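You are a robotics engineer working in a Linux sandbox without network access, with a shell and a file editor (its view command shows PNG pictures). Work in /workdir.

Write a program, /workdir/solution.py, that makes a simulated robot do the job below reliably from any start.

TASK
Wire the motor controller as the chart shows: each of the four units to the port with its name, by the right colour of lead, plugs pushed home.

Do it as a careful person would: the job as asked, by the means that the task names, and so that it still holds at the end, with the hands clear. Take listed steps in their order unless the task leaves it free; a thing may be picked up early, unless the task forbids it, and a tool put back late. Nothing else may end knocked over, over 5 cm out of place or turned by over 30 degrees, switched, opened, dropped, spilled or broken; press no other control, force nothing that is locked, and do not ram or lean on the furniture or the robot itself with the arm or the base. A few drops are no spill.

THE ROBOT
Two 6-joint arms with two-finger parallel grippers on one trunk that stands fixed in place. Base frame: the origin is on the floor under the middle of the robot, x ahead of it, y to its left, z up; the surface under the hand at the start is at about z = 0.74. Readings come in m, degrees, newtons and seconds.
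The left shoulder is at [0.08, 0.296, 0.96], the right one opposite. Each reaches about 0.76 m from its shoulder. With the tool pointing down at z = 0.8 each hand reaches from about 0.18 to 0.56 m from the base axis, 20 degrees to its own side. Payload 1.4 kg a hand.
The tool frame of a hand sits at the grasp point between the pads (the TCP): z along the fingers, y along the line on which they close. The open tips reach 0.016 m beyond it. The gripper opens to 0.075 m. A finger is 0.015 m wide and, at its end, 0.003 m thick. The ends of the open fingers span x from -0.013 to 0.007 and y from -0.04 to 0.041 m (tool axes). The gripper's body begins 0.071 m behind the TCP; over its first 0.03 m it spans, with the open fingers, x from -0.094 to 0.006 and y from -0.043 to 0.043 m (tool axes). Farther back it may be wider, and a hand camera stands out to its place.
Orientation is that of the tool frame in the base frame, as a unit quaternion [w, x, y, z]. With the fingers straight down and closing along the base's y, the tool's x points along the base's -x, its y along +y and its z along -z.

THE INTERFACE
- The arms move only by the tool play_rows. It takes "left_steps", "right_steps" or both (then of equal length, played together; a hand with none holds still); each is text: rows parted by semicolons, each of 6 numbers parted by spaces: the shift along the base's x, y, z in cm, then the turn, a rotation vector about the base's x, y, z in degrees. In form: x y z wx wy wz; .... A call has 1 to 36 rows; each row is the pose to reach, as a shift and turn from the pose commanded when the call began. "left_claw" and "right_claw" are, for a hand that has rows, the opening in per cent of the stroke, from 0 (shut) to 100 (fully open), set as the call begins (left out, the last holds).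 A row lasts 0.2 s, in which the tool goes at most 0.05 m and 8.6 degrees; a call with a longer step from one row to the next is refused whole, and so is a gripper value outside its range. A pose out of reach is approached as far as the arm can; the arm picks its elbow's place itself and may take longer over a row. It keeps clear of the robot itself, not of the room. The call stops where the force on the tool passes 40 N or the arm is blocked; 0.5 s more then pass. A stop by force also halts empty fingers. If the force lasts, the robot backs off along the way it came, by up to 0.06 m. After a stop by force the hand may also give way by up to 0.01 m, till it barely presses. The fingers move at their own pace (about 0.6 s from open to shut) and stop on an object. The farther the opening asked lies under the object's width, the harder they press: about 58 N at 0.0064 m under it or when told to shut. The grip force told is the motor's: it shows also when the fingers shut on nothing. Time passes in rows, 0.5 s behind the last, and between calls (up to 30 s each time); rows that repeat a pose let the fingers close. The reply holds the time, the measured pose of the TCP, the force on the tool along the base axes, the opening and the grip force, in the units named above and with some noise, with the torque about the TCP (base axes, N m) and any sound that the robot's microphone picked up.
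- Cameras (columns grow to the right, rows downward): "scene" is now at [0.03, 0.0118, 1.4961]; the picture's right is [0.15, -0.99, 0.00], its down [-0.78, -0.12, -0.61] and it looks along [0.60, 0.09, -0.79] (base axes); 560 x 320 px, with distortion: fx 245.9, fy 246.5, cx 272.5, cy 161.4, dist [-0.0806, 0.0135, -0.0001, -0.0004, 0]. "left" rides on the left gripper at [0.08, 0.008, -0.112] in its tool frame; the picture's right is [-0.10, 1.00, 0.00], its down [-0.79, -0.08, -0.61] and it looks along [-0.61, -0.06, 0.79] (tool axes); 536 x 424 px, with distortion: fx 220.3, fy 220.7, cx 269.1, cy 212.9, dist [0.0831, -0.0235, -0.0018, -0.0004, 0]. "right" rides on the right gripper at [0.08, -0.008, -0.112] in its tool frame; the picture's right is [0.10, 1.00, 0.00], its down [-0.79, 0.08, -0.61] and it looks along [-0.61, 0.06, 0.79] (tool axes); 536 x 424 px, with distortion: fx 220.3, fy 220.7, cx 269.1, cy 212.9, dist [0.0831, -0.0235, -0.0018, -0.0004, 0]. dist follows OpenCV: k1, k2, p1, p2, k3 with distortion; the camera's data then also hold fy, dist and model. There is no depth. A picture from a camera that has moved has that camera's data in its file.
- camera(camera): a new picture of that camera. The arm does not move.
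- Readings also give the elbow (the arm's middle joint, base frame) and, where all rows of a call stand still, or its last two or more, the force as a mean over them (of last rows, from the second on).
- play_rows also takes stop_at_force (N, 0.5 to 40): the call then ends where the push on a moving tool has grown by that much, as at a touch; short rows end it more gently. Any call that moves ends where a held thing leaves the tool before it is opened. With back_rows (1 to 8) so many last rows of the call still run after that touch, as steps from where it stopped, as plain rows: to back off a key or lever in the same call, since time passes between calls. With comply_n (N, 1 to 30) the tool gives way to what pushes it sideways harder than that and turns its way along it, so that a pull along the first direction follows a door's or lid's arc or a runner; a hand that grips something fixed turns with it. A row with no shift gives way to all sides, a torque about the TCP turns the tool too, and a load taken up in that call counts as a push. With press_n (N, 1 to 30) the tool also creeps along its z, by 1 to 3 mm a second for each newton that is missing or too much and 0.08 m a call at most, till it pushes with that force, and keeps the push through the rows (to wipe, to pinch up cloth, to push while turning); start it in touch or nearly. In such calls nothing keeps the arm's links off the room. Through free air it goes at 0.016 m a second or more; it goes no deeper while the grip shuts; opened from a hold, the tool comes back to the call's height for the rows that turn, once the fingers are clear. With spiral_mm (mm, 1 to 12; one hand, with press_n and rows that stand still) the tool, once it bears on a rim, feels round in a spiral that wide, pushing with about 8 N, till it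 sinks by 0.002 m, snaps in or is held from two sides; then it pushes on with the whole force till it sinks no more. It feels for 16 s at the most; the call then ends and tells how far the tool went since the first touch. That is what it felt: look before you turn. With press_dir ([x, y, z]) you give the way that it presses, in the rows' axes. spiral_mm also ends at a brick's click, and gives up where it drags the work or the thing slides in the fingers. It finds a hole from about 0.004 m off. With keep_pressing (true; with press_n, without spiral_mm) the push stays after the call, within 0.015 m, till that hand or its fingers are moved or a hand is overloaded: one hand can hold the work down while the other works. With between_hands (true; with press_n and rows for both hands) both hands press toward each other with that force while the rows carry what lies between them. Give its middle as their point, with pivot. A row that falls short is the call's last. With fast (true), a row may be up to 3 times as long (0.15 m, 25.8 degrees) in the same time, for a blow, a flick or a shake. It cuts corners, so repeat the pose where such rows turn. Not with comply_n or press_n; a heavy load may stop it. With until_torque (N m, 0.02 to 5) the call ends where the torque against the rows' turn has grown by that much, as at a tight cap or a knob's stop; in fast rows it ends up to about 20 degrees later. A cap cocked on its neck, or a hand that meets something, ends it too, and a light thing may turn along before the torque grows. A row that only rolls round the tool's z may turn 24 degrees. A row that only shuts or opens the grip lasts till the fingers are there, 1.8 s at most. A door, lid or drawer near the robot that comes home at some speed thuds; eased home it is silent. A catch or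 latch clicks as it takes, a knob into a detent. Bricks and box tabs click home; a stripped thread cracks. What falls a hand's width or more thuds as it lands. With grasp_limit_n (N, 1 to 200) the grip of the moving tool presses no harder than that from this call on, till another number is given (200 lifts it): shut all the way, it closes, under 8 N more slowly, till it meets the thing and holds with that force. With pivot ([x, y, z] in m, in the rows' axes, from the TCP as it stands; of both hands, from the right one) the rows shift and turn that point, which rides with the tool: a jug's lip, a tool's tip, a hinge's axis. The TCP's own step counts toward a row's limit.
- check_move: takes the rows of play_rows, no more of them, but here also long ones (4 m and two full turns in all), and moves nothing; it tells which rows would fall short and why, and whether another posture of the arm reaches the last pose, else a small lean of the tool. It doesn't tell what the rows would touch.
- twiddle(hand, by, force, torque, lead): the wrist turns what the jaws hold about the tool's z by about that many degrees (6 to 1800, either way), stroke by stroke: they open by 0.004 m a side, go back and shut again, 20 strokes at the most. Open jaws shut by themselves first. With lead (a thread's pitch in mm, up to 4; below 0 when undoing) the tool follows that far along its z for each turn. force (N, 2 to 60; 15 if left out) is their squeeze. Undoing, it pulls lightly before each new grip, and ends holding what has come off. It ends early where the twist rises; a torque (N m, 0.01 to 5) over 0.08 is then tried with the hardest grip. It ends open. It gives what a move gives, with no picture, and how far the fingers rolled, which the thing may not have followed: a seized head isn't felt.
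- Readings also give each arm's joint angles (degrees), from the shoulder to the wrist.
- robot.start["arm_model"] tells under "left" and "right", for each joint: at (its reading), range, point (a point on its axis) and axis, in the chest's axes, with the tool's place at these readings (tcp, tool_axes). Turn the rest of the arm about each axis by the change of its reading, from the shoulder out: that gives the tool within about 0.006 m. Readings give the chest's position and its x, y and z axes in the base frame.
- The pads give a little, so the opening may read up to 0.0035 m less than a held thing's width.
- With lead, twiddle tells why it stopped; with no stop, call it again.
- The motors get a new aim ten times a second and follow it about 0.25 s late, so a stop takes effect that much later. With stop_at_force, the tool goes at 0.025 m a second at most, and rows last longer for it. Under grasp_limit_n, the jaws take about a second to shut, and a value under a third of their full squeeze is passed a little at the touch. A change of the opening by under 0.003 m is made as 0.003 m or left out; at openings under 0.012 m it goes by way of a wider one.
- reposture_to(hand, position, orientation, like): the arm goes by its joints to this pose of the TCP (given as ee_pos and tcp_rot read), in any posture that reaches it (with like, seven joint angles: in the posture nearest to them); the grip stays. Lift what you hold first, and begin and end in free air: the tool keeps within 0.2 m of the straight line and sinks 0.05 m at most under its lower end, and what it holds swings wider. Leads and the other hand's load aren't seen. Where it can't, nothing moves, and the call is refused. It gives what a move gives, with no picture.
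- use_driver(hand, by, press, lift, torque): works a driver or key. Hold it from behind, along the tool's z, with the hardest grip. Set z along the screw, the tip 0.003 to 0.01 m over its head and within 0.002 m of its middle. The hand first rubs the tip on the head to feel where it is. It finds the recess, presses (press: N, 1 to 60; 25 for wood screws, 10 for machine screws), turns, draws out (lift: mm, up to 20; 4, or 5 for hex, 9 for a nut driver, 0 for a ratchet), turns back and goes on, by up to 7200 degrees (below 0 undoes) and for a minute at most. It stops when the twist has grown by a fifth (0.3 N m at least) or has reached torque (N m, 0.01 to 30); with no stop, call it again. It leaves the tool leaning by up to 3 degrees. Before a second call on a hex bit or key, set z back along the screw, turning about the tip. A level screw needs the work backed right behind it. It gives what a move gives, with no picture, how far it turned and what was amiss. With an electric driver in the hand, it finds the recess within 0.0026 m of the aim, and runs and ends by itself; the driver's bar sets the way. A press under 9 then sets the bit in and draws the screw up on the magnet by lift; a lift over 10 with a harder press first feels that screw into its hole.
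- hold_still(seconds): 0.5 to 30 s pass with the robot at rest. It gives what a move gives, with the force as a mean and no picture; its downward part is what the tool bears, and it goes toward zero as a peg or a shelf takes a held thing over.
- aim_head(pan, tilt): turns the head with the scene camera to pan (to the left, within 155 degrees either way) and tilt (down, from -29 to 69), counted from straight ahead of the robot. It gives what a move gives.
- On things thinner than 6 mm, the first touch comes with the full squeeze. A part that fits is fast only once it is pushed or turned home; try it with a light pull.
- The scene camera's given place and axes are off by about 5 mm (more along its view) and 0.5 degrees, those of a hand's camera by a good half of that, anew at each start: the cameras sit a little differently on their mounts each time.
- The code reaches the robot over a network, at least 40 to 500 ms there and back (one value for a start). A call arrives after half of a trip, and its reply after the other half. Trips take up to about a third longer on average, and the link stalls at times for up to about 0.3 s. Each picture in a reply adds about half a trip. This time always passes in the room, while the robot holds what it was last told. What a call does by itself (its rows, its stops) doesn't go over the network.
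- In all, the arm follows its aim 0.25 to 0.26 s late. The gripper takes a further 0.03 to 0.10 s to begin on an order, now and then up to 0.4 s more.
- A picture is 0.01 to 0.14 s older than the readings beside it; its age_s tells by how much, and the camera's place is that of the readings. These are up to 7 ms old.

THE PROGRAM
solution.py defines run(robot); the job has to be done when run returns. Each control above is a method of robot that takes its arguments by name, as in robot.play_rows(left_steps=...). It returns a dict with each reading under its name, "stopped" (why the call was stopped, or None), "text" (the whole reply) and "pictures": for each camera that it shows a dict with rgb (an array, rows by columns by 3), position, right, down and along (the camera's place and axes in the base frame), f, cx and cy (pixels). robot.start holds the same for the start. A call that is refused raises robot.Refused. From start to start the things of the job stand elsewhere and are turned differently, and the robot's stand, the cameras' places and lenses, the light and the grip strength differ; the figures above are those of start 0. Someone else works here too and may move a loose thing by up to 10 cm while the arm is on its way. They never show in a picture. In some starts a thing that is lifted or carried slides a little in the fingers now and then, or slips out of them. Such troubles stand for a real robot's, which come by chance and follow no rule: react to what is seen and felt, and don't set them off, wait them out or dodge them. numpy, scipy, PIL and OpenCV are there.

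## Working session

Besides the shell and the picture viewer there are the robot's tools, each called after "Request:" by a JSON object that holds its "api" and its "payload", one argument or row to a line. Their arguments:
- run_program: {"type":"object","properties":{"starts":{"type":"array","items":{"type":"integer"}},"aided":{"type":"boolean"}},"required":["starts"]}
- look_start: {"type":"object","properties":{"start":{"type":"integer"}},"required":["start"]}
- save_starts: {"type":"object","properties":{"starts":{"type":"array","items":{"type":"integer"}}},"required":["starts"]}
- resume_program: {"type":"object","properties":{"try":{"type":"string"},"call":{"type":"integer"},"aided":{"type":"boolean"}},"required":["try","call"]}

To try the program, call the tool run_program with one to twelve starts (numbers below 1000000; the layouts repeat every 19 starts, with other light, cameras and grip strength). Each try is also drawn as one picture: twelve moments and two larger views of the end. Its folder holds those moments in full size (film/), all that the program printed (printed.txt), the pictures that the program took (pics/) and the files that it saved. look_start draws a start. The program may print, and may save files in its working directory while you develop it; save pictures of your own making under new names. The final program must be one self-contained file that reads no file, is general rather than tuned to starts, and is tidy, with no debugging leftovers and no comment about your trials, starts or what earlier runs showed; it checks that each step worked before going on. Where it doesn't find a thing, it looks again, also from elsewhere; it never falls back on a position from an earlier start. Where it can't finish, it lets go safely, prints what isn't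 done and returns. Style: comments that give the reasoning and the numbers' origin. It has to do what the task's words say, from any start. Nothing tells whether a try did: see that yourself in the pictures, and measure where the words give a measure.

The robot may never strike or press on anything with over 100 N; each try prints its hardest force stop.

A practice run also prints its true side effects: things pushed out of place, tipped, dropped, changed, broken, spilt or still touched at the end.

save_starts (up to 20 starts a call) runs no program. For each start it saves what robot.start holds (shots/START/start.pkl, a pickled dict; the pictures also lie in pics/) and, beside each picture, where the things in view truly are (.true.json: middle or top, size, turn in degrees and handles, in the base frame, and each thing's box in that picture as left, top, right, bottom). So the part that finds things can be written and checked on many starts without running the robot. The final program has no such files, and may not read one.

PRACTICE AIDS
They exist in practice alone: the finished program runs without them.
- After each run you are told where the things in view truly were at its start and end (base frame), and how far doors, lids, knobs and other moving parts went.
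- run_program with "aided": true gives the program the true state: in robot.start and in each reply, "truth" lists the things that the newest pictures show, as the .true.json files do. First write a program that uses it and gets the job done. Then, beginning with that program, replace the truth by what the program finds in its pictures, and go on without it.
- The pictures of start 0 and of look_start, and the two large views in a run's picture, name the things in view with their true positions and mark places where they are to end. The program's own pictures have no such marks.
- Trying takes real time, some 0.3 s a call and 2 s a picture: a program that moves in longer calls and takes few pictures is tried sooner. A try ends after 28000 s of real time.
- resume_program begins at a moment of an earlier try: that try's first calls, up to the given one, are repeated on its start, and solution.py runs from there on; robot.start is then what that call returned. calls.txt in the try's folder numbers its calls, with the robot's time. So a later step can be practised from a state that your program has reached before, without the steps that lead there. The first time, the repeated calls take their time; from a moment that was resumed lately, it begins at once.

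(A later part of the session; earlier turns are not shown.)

View /workdir/tmp/a.png

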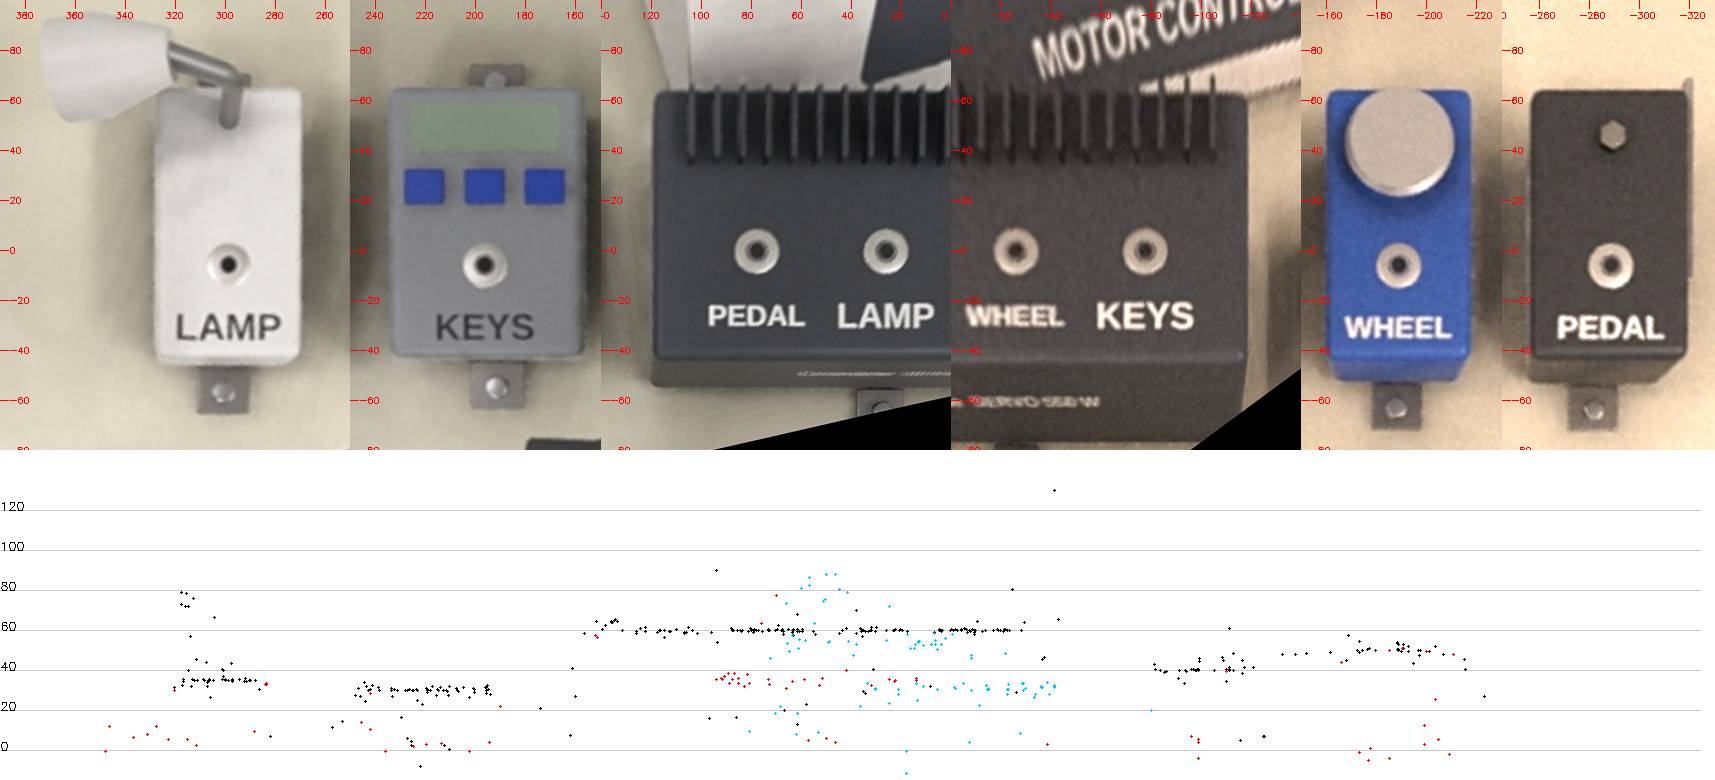

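```bash
cd /workdir && ls && cat dev/base0.py && ls runs
```

```text
dev
pics
runs
shots
solution.py
start0
tmp
import numpy as np, cv2, pickle, time
from scipy.spatial.transform import Rotation as Rot
def q2R(q): return Rot.from_quat([q[1],q[2],q[3],q[0]]).as_matrix()
def rv(v): return Rot.from_rotvec(np.radians(v)).as_matrix()
def logR(R): return np.degrees(Rot.from_matrix(R).as_rotvec())
DOWN=np.diag([-1.,1,-1])
np.set_printoptions(precision=4,suppress=True,linewidth=200)
_f=None
def say(*a):
    global _f
    if _f is None: _f=open('log.txt','w')
    print(*a,file=_f,flush=True)
class Bot:
    def __init__(s,robot):
        s.r=robot; s.last=robot.start; s.log=[('start',{},robot.start)]
        s.cmd={h:s.pose(h) for h in ('left','right')}
    def pose(s,h): return np.array(s.last[h+'_ee_pos']),q2R(s.last[h+'_tcp_rot'])
    def call(s,name,**k):
        r=getattr(s.r,name)(**k); s.log.append((name,k,r))
        if 'left_ee_pos' in r: s.last=r
        return r
    def cam(s,c): return s.call('camera',camera=c)['pictures'][c]
    def move(s,goals,claw={},step=0.04,turn=8,hold=0,**k):
        n=1
        for h,(p,R) in goals.items():
            p0,R0=s.cmd[h]
            n=max(n,int(np.ceil(np.linalg.norm(p-p0)/step)),int(np.ceil(np.linalg.norm(logR(R@R0.T))/turn)))
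        for h,(p,R) in goals.items():
            p0,R0=s.cmd[h]; d=np.r_[(p-p0)*100,logR(R@R0.T)]
            k[h+'_steps']='; '.join(' '.join('%.3f'%v for v in d*min(1,(i+1)/n)) for i in range(n+hold))
            if h in claw: k[h+'_claw']=claw[h]
        r=s.call('play_rows',**k)
        for h,(p,R) in goals.items():
            s.cmd[h]=(np.array(p,float),R); pm,Rm=s.pose(h)
            say('t %.1f'%r['time'],h,'goal',np.array(p),'err mm',((pm-p)*1000).round(1),'deg',logR(Rm@R.T).round(1),'F',r[h+'_ft_force'],'w',r[h+'_grip_width'],r[h+'_grasp_force'],r['stopped'],extra(r))
            if r['stopped']: s.cmd[h]=(pm,Rm)
        return r
    def save(s): pickle.dump(s.log,open('log.pkl','wb'))
SIDE={'left':1,'right':-1}
def ik(h,p,R):
    s=SIDE[h]; w=p-0.1666*R[:,2]-0.0440*R[:,0]-[0.06,0.3*s,0.96]
    az=np.arctan2(w[1],w[0]); d=np.array([np.cos(az),np.sin(az),0]); n=np.array([-d[1],d[0],0])
    tz=R[:,2]; pitch=np.arctan2(tz@d,tz[2])%(2*np.pi); out=np.arcsin(np.clip(tz@n,-1,1))
    r=w@d-0.02-0.074*np.sin(pitch); z=w[2]-0.074*np.cos(pitch)
    L1,L2=0.264,0.2522; c=(r*r+z*z-L1*L1-L2*L2)/(2*L1*L2)
    if abs(c)>1: return None
    e=np.arccos(c); j2=np.arctan2(r,z)-np.arctan2(L2*np.sin(e),L1+L2*np.cos(e)); j3=e+np.radians(13.76)
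    x0=d*np.cos(pitch)-np.array([0,0,1])*np.sin(pitch)
    roll=np.arctan2(np.cross(x0,R[:,0])@tz,x0@R[:,0])
    return np.degrees([-s*az,j2,j3,pitch-j2-j3,np.pi/2+s*out,-s*roll])
LO=np.array([-148,-88,20,-88,2,-118]);HI=np.array([173,118,175,88,178,118])
def margin(h,p,R):
    q=ik(h,p,R)
    return -99 if q is None else min((q-LO).min(),(HI-q).min())
def ori(yaw,tilt):
    "tilt>0: fingers lean toward heading yaw (camera low, behind)"
    return rv([0,0,yaw])@rv([0,-tilt,0])@DOWN
def path_ok(h,a,b,m=2):
    d=logR(b[1]@a[1].T)
    return min(margin(h,a[0]+(b[0]-a[0])*t,rv(d*t)@a[1]) for t in np.linspace(0.1,1,10))>m
class View:
    def __init__(s,pic):
        s.rgb=np.asarray(pic['rgb']); s.p=np.array(pic['position'],float)
        R=np.array([pic['right'],pic['down'],pic['along']],float).T; u,_,v=np.linalg.svd(R); s.R=u@v
        s.K=np.array([[pic['f'],0,pic['cx']],[0,pic['fy'],pic['cy']],[0,0,1.]]); s.dist=np.array(pic['dist'],float)
    def project(s,P,p=None,R=None):
        c=(np.asarray(P)-(s.p if p is None else p))@(s.R if R is None else R)
        z=np.maximum(c[...,2],1e-3); x=c[...,0]/z; y=c[...,1]/z; r=np.minimum(x*x+y*y,3.2); k1,k2,p1,p2,k3=s.dist
        g=1+r*(k1+r*(k2+r*k3))
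        return np.stack([(x*g+2*p1*x*y+p2*(r+2*x*x))*s.K[0,0]+s.K[0,2],(y*g+p1*(r+2*y*y)+2*p2*x*y)*s.K[1,1]+s.K[1,2]],-1)
    def ray(s,uv):
        uv=np.asarray(uv,float)
        n=cv2.undistortPointsIter(uv.reshape(-1,1,2),s.K,s.dist,None,None,(3,40,1e-6)).reshape(-1,2)
        d=np.c_[n,np.ones(len(n))]@s.R.T
        return (d/np.linalg.norm(d,axis=1,keepdims=True)).reshape(uv.shape[:-1]+(3,))
    def onz(s,uv,z):
        d=s.ray(uv); return s.p+d*((z-s.p[2])/d[...,2])[...,None]
    def top(s,z,x0,x1,y0,y1,res):
        X,Y=np.meshgrid(np.arange(x1,x0,-res),np.arange(y1,y0,-res),indexing='ij')
        uv=s.project(np.stack([X,Y,X*0+z],-1)).astype(np.float32)
        return cv2.remap(s.rgb,uv[...,0],uv[...,1],cv2.INTER_CUBIC)
def fk(h,q):
    s=SIDE[h]; a=np.radians(q); az=-s*a[0]; d=np.array([np.cos(az),np.sin(az),0]); n=np.array([-d[1],d[0],0]); up=np.array([0,0,1.])
    al=lambda t:d*np.sin(t)+up*np.cos(t); pitch=a[1]+a[2]+a[3]; out=s*(a[4]-np.pi/2); roll=-s*a[5]
    w=np.array([0.06,0.3*s,0.96])+0.02*d+0.264*al(a[1])+0.2522*al(a[1]+a[2]-np.radians(13.76))+0.074*al(pitch)
    z=al(pitch)*np.cos(out)+n*np.sin(out); x0=al(pitch+np.pi/2); x=x0*np.cos(roll)+np.cross(z,x0)*np.sin(roll)
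    return w+0.1666*z+0.044*x,np.array([x,np.cross(z,x),z]).T

def extra(r):
    return {k:v for k,v in r.items() if not k.startswith(('left_','right_','left j','right j','chest','head')) and k not in ('text','time','stopped','truth','pictures','arm_model')}
def jac(h,q):
    p,R=fk(h,q); J=np.zeros((6,6))
    for i in range(6):
        p1,R1=fk(h,q+np.eye(6)[i]*0.01); J[:,i]=np.r_[p1-p,np.radians(logR(R1@R.T))]/np.radians(0.01)
    return J
002_start13
003_start0
004_start0
004_start2
004_start8
005_start0
006_start2
007_start0
008_start0
008_start2
008_start26
008_start3
008_start8
```

```bash
cd /workdir && cat dev/errfit.py && cat dev/ba.py && cat dev/mont.py
```

```text
import sys; sys.path.insert(0,'dev')
from base0 import *
M=np.array([(-.0058,.299,.035),(-.0058,.1962,.03),(0,.0776,.06),(0,.0259,.06),(0,-.0259,.06),(0,-.0776,.06),(-.0058,-.189,.04),(-.0058,-.2884,.05)])
def load(st):
    D=pickle.load(open(f'tmp/sfm{st}.pkl','rb')); r=D['rings']; O=np.r_[r[2:6,:2].mean(0),.7402]; W=M+O
    P=np.array([p for _,p in D['plugs']]); a=np.r_[r,P];b=np.r_[W,P]; w=np.r_[np.ones(8),np.ones(len(P))*0.01]
    ca=np.average(a,0,w);cb=np.average(b,0,w); R=Rot.align_vectors(b-cb,a-ca,w)[0].as_matrix()
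    D['Pc']=(D['Pc']-ca)@R.T+cb; D['Rc']=R@D['Rc']; D['X']=(D['X']-ca)@R.T+cb; D['O']=O; D['rings']=W
    return D
def grav(h,q):
    def U(q):
        p,R=fk(h,q); a=np.radians(q); z3=.264*np.cos(a[1]); z4=z3+.2522*np.cos(a[1]+a[2]-.24)
        return 9.8*(1.47*z3/2+0.98*(z3+z4)/2+0.5*z4+0.5*(p-.1666*R[:,2]-.044*R[:,0])[2]+0.6*(p-0.1*R[:,2]-0.04*R[:,0])[2])
    return np.array([(U(q-np.eye(6)[i]*.5)-U(q+np.eye(6)[i]*.5))/np.radians(1) for i in range(6)])
def sk(v): return np.cross(np.eye(3),v)
if __name__=='__main__':
 from scipy.optimize import least_squares
 for mode in (0,2):
  print('mode',mode)
  for st in (0,2,3,8,26):
   D=load(st)
   for hand in SIDE:
    O=[(v,np.array(rd[h+'_joint angles'])[[0,1,3,4,5,6]],p,R) for (h,v,rd),p,R,H in zip(D['V'],D['Pc'],D['Rc'],D['H']) if h==hand and np.linalg.inv(H+np.eye(6))[:3,:3].trace()<0.001**2]
    G=[grav(hand,o[1]) for o in O]; F0=[fk(hand,o[1]) for o in O]
    def f(x,split=False):
        r=[]
        for (v,q,pc,Rc),g,(p0,R0) in zip(O,G,F0):
            dq=x[:6].copy()
            if mode>=1: dq+=x[12:18]*g
            if mode==2: dq+=x[18:24]*np.tanh(g/0.1)
            p1,R1=fk(hand,q+dq); B=rv([x[27],x[28],0]); c=np.array([.06,.3*SIDE[hand],.92]); p1=c+B@(p1-c)+x[24:27]/1000; R1=B@R1; Dm=R1@R0.T
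            p=p1+Dm@(v.p-p0)+R1@x[6:9]/1000; R=Dm@v.R@rv(x[9:12]); E=Rc@R.T
            r.append(np.r_[(pc+E@(p1-p)-p1)*1000,logR(E)*4])
        if split: return np.array(r)
        return np.r_[np.concatenate(r),x[:6]/5,x[6:9]/5,x[9:12]/0.5,x[12:24]/1,x[24:27]/50,x[27:]/2]
    x=least_squares(f,np.zeros(29),loss='soft_l1').x; r=f(x,True)
    print(st,hand[0],len(O),'dq',x[:6].round(1),'cam',x[6:9].round(1),'base',x[24:].round(1),x[13:17].round(2) if mode else '',x[21:23].round(2) if mode==2 else '','| mm',(1.5*np.median(abs(r[:,:3]),0)).round(1),'deg',(1.5*np.median(abs(r[:,3:]),0)/4).round(2))
import sys; sys.path.insert(0,'dev')
from base0 import *
from scipy.optimize import least_squares
def ring_cands(v,P,half=0.045,res=0.0005):
    im=v.top(P[2],P[0]-half,P[0]+half,P[1]-half,P[1]+half,res).astype(np.float32).mean(2)
    r=np.hypot(*np.mgrid[-13:14,-13:14])*res*1000
    t=np.clip((r-2)/1.7,0,1).astype(np.float32); m=(r<6.2).astype(np.float32)
    t=(t-(t*m).sum()/m.sum())*m; t/=np.linalg.norm(t)
    num=cv2.filter2D(im,-1,t); mu=cv2.filter2D(im,-1,m); var=cv2.filter2D(im*im,-1,m)-mu*mu/m.sum()
    s=num/np.sqrt(np.maximum(var,0)+m.sum()*25)
    out=[]
    for i,j in zip(*np.nonzero((s==cv2.dilate(s,np.ones((9,9))))&(s>0.72))):
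        if min(i,j)<14 or max(i,j)>len(s)-15: continue
        di=0.5*(s[i-1,j]-s[i+1,j])/(s[i-1,j]-2*s[i,j]+s[i+1,j]); dj=0.5*(s[i,j-1]-s[i,j+1])/(s[i,j-1]-2*s[i,j]+s[i,j+1])
        out.append(v.project([P[0]+half-(i+di)*res,P[1]+half-(j+dj)*res,P[2]]))
    return out
def plug_cands(v,col,P):
    hsv=cv2.cvtColor(v.rgb,cv2.COLOR_RGB2HSV).astype(int); h0={'red':0,'yellow':24,'green':67,'blue':110}[col]
    m=((abs((hsv[...,0]-h0+90)%180-90)<12)&(hsv[...,1]>125)&(hsv[...,2]>40)).astype(np.uint8)
    d=(P-v.p)@v.R[:,2]
    if d<0.03: return []
    k=max(3,int(220*0.008/d)); m=cv2.morphologyEx(m,cv2.MORPH_OPEN,cv2.getStructuringElement(2,(k|1,k|1)))
    n,lab,st,ce=cv2.connectedComponentsWithStats(m); out=[]
    A=0.0144*0.028*(220/d)**2
    for i in range(1,n):
        x,y,w,h,a=st[i]
        if x<2 or y<2 or x+w>534 or y+h>422 or a<0.6*A: continue
        if v.ray(ce[i])@(P-v.p)/np.linalg.norm(P-v.p)>np.cos(0.17): out.append(ce[i])
    return out
Z=[0.788,0.776,0.80,0.80,0.80,0.80,0.788,0.80]
XY=[(.525,.351),(.5175,.245),(.544,.136),(.544,.084),(.544,.030),(.544,-.0225),(.5225,-.1325),(.53,-.234)]
OFF={0:(0,0),2:(-.009,-.091),8:(0,-.058)}
data={}
for st in (0,2,8):
    L=pickle.load(open(f'runs/004_start{st}/log.pkl','rb'))
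    plugs=[(t['name'].split()[0],np.array(t['centre'])) for t in L[0][2]['truth'] if 'plug' in t['name']]
    V=[];last=None
    for n,k,r in L:
        if 'left_ee_pos' in r: last=r
        if n=='camera': V.append((k['camera'],View(r['pictures'][k['camera']]),last))
    sc=[v for c,v,_ in V if c=='scene'][0]
    if st==0: M0=np.array([sc.onz(sc.project([*xy,0.79]),z) for xy,z in zip(XY,Z)])
    rings=M0+[*OFF[st],0]
    obs=[]
    for c,v,rd in V:
        if c=='scene': continue
        cand=[(i,P,uv) for i,P in enumerate(rings) if (v.p[2]-P[2])>0.25*np.linalg.norm(v.p-P) for uv in ring_cands(v,P,0.035)]+[(-1,P,uv) for col,P in plugs for uv in plug_cands(v,col,P)]
        if len(cand)<4: continue
        P=np.array([c_[1] for c_ in cand]);U=np.array([c_[2] for c_ in cand]); x=np.zeros(6)
        f=lambda x:np.r_[(v.project(P,v.p+x[:3]/1000,rv(x[3:])@v.R)-U).ravel(),x[:3]/8,x[3:]/4]
        for fs in (12,6,4): x=least_squares(f,x,loss='cauchy',f_scale=fs).x
        e=np.linalg.norm(f(x)[:-6].reshape(-1,2),axis=1); keep=e<11
        if keep.sum()>=4: obs.append([c,v,rd,[c_ for c_,k in zip(cand,keep) if k],x])
    data[st]=obs
allo=[(st,o) for st in data for o in data[st]]
def unpack(x):
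    M=M0+x[:24].reshape(8,3)/1000; T={0:np.zeros(3),2:x[24:27],8:x[27:30]}
    return M,{s:(M-M.mean(0))@rv([0,0,t[2]]).T+M.mean(0)+[OFF[s][0]+t[0]/1000,OFF[s][1]+t[1]/1000,0] for s,t in T.items()}
def res(x,split=False):
    M,W=unpack(x); out=[]
    for k,(st,(c,v,rd,cand,_)) in enumerate(allo):
        y=x[30+6*k:36+6*k]; P=np.array([W[st][i] if i>=0 else P for i,P,_ in cand]); w=np.array([3 if i>=0 else 1 for i,_,_ in cand])[:,None]
        out.append(np.r_[((v.project(P,v.p+y[:3]/1000,rv(y[3:])@v.R)-[u for _,_,u in cand])*w).ravel(),y[:3]/30,y[3:]/15])
    return out if split else np.concatenate(out)
x=least_squares(res,np.r_[np.zeros(30),np.concatenate([o[4] for _,o in allo])],loss='soft_l1',max_nfev=60).x
M,W=unpack(x); print(M); print(M-[*M[2:6,:2].mean(0),0.74]); print(x[24:30])
R=res(x,True); out=[]
for hand in ('left','right'):
  for k,(st,(c,v,rd,cand,_)) in enumerate(allo):
    if c!=hand: continue
    y=x[30+6*k:36+6*k]; Rt=q2R(rd[c+'_tcp_rot']); pt=np.array(rd[c+'_ee_pos'])
    dt=v.p+y[:3]/1000+rv(y[3:])@(pt-v.p)-pt
    out.append((st,c,rd,v.p,y,len(cand)))
    print(st,c[0],len(cand),'rms %.1f'%R[k][:-6].std(),'rot',y[3:].round(1),'tool',(Rt.T@y[3:]).round(1),'tcp',(dt*1000).round(0),'q',np.round(rd[c+'_joint angles'])[[0,1,3,4,5,6]])
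pickle.dump((out,W,[(st,c,v,rd,[(W[st][i] if i>=0 else P,u,i) for i,P,u in cand]) for st,(c,v,rd,cand,_) in allo]),open('tmp/ba.pkl','wb'))
import sys,cv2,numpy as np
# mont.py out cols scale files...   (file may be name:x0,y0,x1,y1)
out,cols,sc=sys.argv[1],int(sys.argv[2]),float(sys.argv[3])
ims=[]
for f in sys.argv[4:]:
    c=None
    if ':' in f: f,c=f.split(':'); c=list(map(int,c.split(',')))
    im=cv2.imread(f)
    if c: im=im[c[1]:c[3],c[0]:c[2]]
    im=cv2.resize(im,None,fx=sc,fy=sc,interpolation=cv2.INTER_CUBIC if sc>1 else cv2.INTER_AREA)
    cv2.putText(im,f.split('/')[-1][:-4],(3,12),0,0.4,(0,255,255),1)
    ims.append(im)
H=max(i.shape[0] for i in ims);W=max(i.shape[1] for i in ims)
rows=-(-len(ims)//cols)
o=np.zeros((rows*H,cols*W,3),np.uint8)
for k,i in enumerate(ims): o[k//cols*H:k//cols*H+i.shape[0],k%cols*W:k%cols*W+i.shape[1]]=i
cv2.imwrite(out,o)
```

```bash
cd /workdir && tail -80 solution.py; ls dev; ls runs/008_start0 runs/008_start0/pics | head -80
```

```text
        return r
    def save(s): pickle.dump(s.log,open('log.pkl','wb'))
SIDE={'left':1,'right':-1}
def ik(h,p,R):
    s=SIDE[h]; w=p-0.1666*R[:,2]-0.0440*R[:,0]-[0.06,0.3*s,0.96]
    az=np.arctan2(w[1],w[0]); d=np.array([np.cos(az),np.sin(az),0]); n=np.array([-d[1],d[0],0])
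    tz=R[:,2]; pitch=np.arctan2(tz@d,tz[2])%(2*np.pi); out=np.arcsin(np.clip(tz@n,-1,1))
    r=w@d-0.02-0.074*np.sin(pitch); z=w[2]-0.074*np.cos(pitch)
    L1,L2=0.264,0.2522; c=(r*r+z*z-L1*L1-L2*L2)/(2*L1*L2)
    if abs(c)>1: return None
    e=np.arccos(c); j2=np.arctan2(r,z)-np.arctan2(L2*np.sin(e),L1+L2*np.cos(e)); j3=e+np.radians(13.76)
    x0=d*np.cos(pitch)-np.array([0,0,1])*np.sin(pitch)
    roll=np.arctan2(np.cross(x0,R[:,0])@tz,x0@R[:,0])
    return np.degrees([-s*az,j2,j3,pitch-j2-j3,np.pi/2+s*out,-s*roll])
LO=np.array([-148,-88,20,-88,2,-118]);HI=np.array([173,118,175,88,178,118])
def margin(h,p,R):
    q=ik(h,p,R)
    return -99 if q is None else min((q-LO).min(),(HI-q).min())
def ori(yaw,tilt):
    "tilt>0: fingers lean toward heading yaw (camera low, behind)"
    return rv([0,0,yaw])@rv([0,-tilt,0])@DOWN
def path_ok(h,a,b,m=2):
    d=logR(b[1]@a[1].T)
    return min(margin(h,a[0]+(b[0]-a[0])*t,rv(d*t)@a[1]) for t in np.linspace(0.1,1,10))>m
class View:
    def __init__(s,pic):
        s.rgb=np.asarray(pic['rgb']); s.p=np.array(pic['position'],float)
        R=np.array([pic['right'],pic['down'],pic['along']],float).T; u,_,v=np.linalg.svd(R); s.R=u@v
        s.K=np.array([[pic['f'],0,pic['cx']],[0,pic['fy'],pic['cy']],[0,0,1.]]); s.dist=np.array(pic['dist'],float)
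    def project(s,P,p=None,R=None):
        c=(np.asarray(P)-(s.p if p is None else p))@(s.R if R is None else R)
        z=np.maximum(c[...,2],1e-3); x=c[...,0]/z; y=c[...,1]/z; r=np.minimum(x*x+y*y,3.2); k1,k2,p1,p2,k3=s.dist
        g=1+r*(k1+r*(k2+r*k3))
        return np.stack([(x*g+2*p1*x*y+p2*(r+2*x*x))*s.K[0,0]+s.K[0,2],(y*g+p1*(r+2*y*y)+2*p2*x*y)*s.K[1,1]+s.K[1,2]],-1)
    def ray(s,uv):
        uv=np.asarray(uv,float)
        n=cv2.undistortPointsIter(uv.reshape(-1,1,2),s.K,s.dist,None,None,(3,40,1e-6)).reshape(-1,2)
        d=np.c_[n,np.ones(len(n))]@s.R.T
        return (d/np.linalg.norm(d,axis=1,keepdims=True)).reshape(uv.shape[:-1]+(3,))
    def onz(s,uv,z):
        d=s.ray(uv); return s.p+d*((z-s.p[2])/d[...,2])[...,None]
    def top(s,z,x0,x1,y0,y1,res):
        X,Y=np.meshgrid(np.arange(x1,x0,-res),np.arange(y1,y0,-res),indexing='ij')
        uv=s.project(np.stack([X,Y,X*0+z],-1)).astype(np.float32)
        return cv2.remap(s.rgb,uv[...,0],uv[...,1],cv2.INTER_CUBIC)
def fk(h,q):
    s=SIDE[h]; a=np.radians(q); az=-s*a[0]; d=np.array([np.cos(az),np.sin(az),0]); n=np.array([-d[1],d[0],0]); up=np.array([0,0,1.])
    al=lambda t:d*np.sin(t)+up*np.cos(t); pitch=a[1]+a[2]+a[3]; out=s*(a[4]-np.pi/2); roll=-s*a[5]
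    w=np.array([0.06,0.3*s,0.96])+0.02*d+0.264*al(a[1])+0.2522*al(a[1]+a[2]-np.radians(13.76))+0.074*al(pitch)
    z=al(pitch)*np.cos(out)+n*np.sin(out); x0=al(pitch+np.pi/2); x=x0*np.cos(roll)+np.cross(z,x0)*np.sin(roll)
    return w+0.1666*z+0.044*x,np.array([x,np.cross(z,x),z]).T

def extra(r):
    return {k:v for k,v in r.items() if not k.startswith(('left_','right_','left j','right j','chest','head')) and k not in ('text','time','stopped','truth','pictures','arm_model')}
def jac(h,q):
    p,R=fk(h,q); J=np.zeros((6,6))
    for i in range(6):
        p1,R1=fk(h,q+np.eye(6)[i]*0.01); J[:,i]=np.r_[p1-p,np.radians(logR(R1@R.T))]/np.radians(0.01)
    return J
def run(robot):
    b=Bot(robot); A=np.array; rng=np.random.default_rng(1)
    park={h:(A([.25,.52*s,1.0]),ori(40*s,10)) for h,s in SIDE.items()}
    try:
        b.move(park,claw={'left':0,'right':0}); b.call('aim_head',pan=0,tilt=56); b.cam('scene')
        for h,s in SIDE.items():
            def go(x,y,z,yaw,tilt):
                g=(A([x,y*s,z]),ori(yaw*s,tilt))
                if not path_ok(h,b.cmd[h],g,5): return 0
                b.move({h:g},hold=1); b.cam(h); return 1
            go(.53,.25,.93,-5,18); go(.53,.08,.93,-22,22)
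            for kind,n in (('top',6),('pick',8),('top',1),('ins',8)):
                k=0
                for _ in range(200):
                    if k>=n: break
                    u=rng.uniform; y=u(0.0,.3); az=np.degrees(np.arctan2(y-.3,.47))
                    if kind=='top': k+=go(u(.44,.54),y,u(.9,.95),az+u(-40,40),u(0,35))
                    if kind=='pick': k+=go(u(.36,.45),u(.1,.35),u(.86,.92),u(-110,-70),u(-35,-28))
                    if kind=='ins': k+=go(u(.48,.52),y,u(.86,.92),az+u(-8,8),u(52,60))
            b.move({h:(b.cmd[h][0]+[-.05,0,.08],b.cmd[h][1])}); b.move({h:park[h]})
    finally: b.save()
ba.py
base0.py
errfit.py
mont.py
sfm.py
runs/008_start0:
calls.txt
film
film.png
log.pkl
log.txt
pics
printed.txt
solution.py

runs/008_start0/pics:
000_left.json
000_left.png
000_right.json
000_right.png
000_scene.json
000_scene.png
003_scene.json
003_scene.png
005_left.json
005_left.png
008_left.json
008_left.png
010_left.json
010_left.png
012_left.json
012_left.png
015_left.json
015_left.png
017_left.json
017_left.png
020_left.json
020_left.png
022_left.json
022_left.png
025_left.json
025_left.png
027_left.json
027_left.png
029_left.json
029_left.png
032_left.json
032_left.png
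034_left.json
034_left.png
036_left.json
036_left.png
039_left.json
039_left.png
041_left.json
041_left.png
044_left.json
044_left.png
046_left.json
046_left.png
048_left.json
048_left.png
051_left.json
051_left.png
053_left.json
053_left.png
055_left.json
055_left.png
058_left.json
058_left.png
060_left.json
060_left.png
062_left.json
062_left.png
068_right.json
068_right.png
070_right.json
070_right.png
072_right.json
072_right.png
075_right.json
075_right.png
077_right.json
077_right.png
079_right.json
```

```bash
cd /workdir && python dev/mont.py tmp/a.png 2 1.4 runs/008_start0/pics/003_scene.png runs/008_start26/pics/003_scene.png && python dev/mont.py tmp/b.png 3 1 runs/008_start0/pics/005_left.png runs/008_start0/pics/008_left.png runs/008_start0/pics/027_left.png runs/008_start0/pics/048_left.png $(ls runs/005_start0/pics/*right.png | tail -2); ls runs/005_start0/pics/*.png runs/007_start0/pics/*.png; tail -50 runs/007_start0/solution.py
```

```text
runs/005_start0/pics/000_left.png
runs/005_start0/pics/000_right.png
runs/005_start0/pics/000_scene.png
runs/005_start0/pics/002_right.png
runs/005_start0/pics/013_right.png
runs/005_start0/pics/019_right.png
runs/005_start0/pics/021_right.png
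runs/005_start0/pics/024_right.png
runs/005_start0/pics/027_right.png
runs/005_start0/pics/028_left.png
runs/005_start0/pics/030_right.png
runs/005_start0/pics/031_left.png
runs/005_start0/pics/033_right.png
runs/005_start0/pics/034_left.png
runs/005_start0/pics/037_right.png
runs/005_start0/pics/038_left.png
runs/005_start0/pics/041_right.png
runs/005_start0/pics/042_left.png
runs/005_start0/pics/045_right.png
runs/005_start0/pics/046_left.png
runs/007_start0/pics/034_right.png
runs/007_start0/pics/037_right.png
runs/007_start0/pics/039_right.png
runs/007_start0/pics/041_right.png
runs/007_start0/pics/043_right.png
runs/007_start0/pics/046_right.png
runs/007_start0/pics/048_right.png
runs/007_start0/pics/050_right.png
runs/007_start0/pics/053_right.png
runs/007_start0/pics/055_right.png
runs/007_start0/pics/057_right.png
runs/007_start0/pics/060_right.png
runs/007_start0/pics/062_right.png
runs/007_start0/pics/064_right.png
runs/007_start0/pics/067_right.png
runs/007_start0/pics/069_right.png
runs/007_start0/pics/071_right.png
runs/007_start0/pics/074_right.png
runs/007_start0/pics/075_left.png
    def __init__(s,pic):
        s.rgb=np.asarray(pic['rgb']); s.p=np.array(pic['position'],float)
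        R=np.array([pic['right'],pic['down'],pic['along']],float).T; u,_,v=np.linalg.svd(R); s.R=u@v
        s.K=np.array([[pic['f'],0,pic['cx']],[0,pic['fy'],pic['cy']],[0,0,1.]]); s.dist=np.array(pic['dist'],float)
    def project(s,P,p=None,R=None):
        c=(np.asarray(P)-(s.p if p is None else p))@(s.R if R is None else R)
        z=np.maximum(c[...,2],1e-3); x=c[...,0]/z; y=c[...,1]/z; r=np.minimum(x*x+y*y,3.2); k1,k2,p1,p2,k3=s.dist
        g=1+r*(k1+r*(k2+r*k3))
        return np.stack([(x*g+2*p1*x*y+p2*(r+2*x*x))*s.K[0,0]+s.K[0,2],(y*g+p1*(r+2*y*y)+2*p2*x*y)*s.K[1,1]+s.K[1,2]],-1)
    def ray(s,uv):
        uv=np.asarray(uv,float)
        n=cv2.undistortPointsIter(uv.reshape(-1,1,2),s.K,s.dist,None,None,(3,40,1e-6)).reshape(-1,2)
        d=np.c_[n,np.ones(len(n))]@s.R.T
        return (d/np.linalg.norm(d,axis=1,keepdims=True)).reshape(uv.shape[:-1]+(3,))
    def onz(s,uv,z):
        d=s.ray(uv); return s.p+d*((z-s.p[2])/d[...,2])[...,None]
    def top(s,z,x0,x1,y0,y1,res):
        X,Y=np.meshgrid(np.arange(x1,x0,-res),np.arange(y1,y0,-res),indexing='ij')
        uv=s.project(np.stack([X,Y,X*0+z],-1)).astype(np.float32)
        return cv2.remap(s.rgb,uv[...,0],uv[...,1],cv2.INTER_CUBIC)
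def fk(h,q):
    s=SIDE[h]; a=np.radians(q); az=-s*a[0]; d=np.array([np.cos(az),np.sin(az),0]); n=np.array([-d[1],d[0],0]); up=np.array([0,0,1.])
    al=lambda t:d*np.sin(t)+up*np.cos(t); pitch=a[1]+a[2]+a[3]; out=s*(a[4]-np.pi/2); roll=-s*a[5]
    w=np.array([0.06,0.3*s,0.96])+0.02*d+0.264*al(a[1])+0.2522*al(a[1]+a[2]-np.radians(13.76))+0.074*al(pitch)
    z=al(pitch)*np.cos(out)+n*np.sin(out); x0=al(pitch+np.pi/2); x=x0*np.cos(roll)+np.cross(z,x0)*np.sin(roll)
    return w+0.1666*z+0.044*x,np.array([x,np.cross(z,x),z]).T

def extra(r):
    return {k:v for k,v in r.items() if not k.startswith(('left_','right_','left j','right j','chest','head')) and k not in ('text','time','stopped','truth','pictures')}
def jac(h,q):
    p,R=fk(h,q); J=np.zeros((6,6))
    for i in range(6):
        p1,R1=fk(h,q+np.eye(6)[i]*0.01); J[:,i]=np.r_[p1-p,np.radians(logR(R1@R.T))]/np.radians(0.01)
    return J
def run(robot):
    b=Bot(robot); A=np.array; h='right'
    S=A([0.526,-0.2297,0.7882])
    def plug(tag,near=S,cam='right'):
        T=b.call('camera',camera=cam)['truth']; r=b.last
        t=min([t for t in T if t['name']=='red plug'],key=lambda t:np.linalg.norm(A(t['centre'])-near))
        c=min([c for t_ in T if t_['name']=='red lead' for c in t_['corners']] or [[0,0,0]],key=lambda c:np.linalg.norm(A(c)-near))
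        say('#',tag,'c',((t['centre']-S)*1000).round(),t['tilt'],'foot',t['foot_top_z'][0],'ax',(A(t['centre'])-c)*1000,'d',((b.pose(h)[0]-P)*1000).round(1),logR(b.pose(h)[1]@R.T).round(1),'F',r[h+'_ft_force'],extra(r))
    try:
        P,R=b.pose(h); K=A([400,400,300,11,11,11.]); plug('start')
        for d,F in [(3,0),(5,0),(6,2),(7,4),(8,6),(8.5,8),(9,10),(9.5,13),(10,16),(10.5,19),(11,22),(11.5,25),(11.5,28),(11.5,12),(11.5,0)]:
            q=ik(h,P-[0,0,d/1000],R)
            b.move({h:fk(h,q+np.degrees(-jac(h,q)[2]*F/K))},hold=1,step=0.008); plug((d,F))
        b.move({h:b.cmd[h]},hold=3,claw={h:40}); plug('open')
        b.move({h:(b.cmd[h][0]+[-0.04,0,0.02],R)},hold=1); plug('back'); b.cam('left')
    finally: b.save()
```

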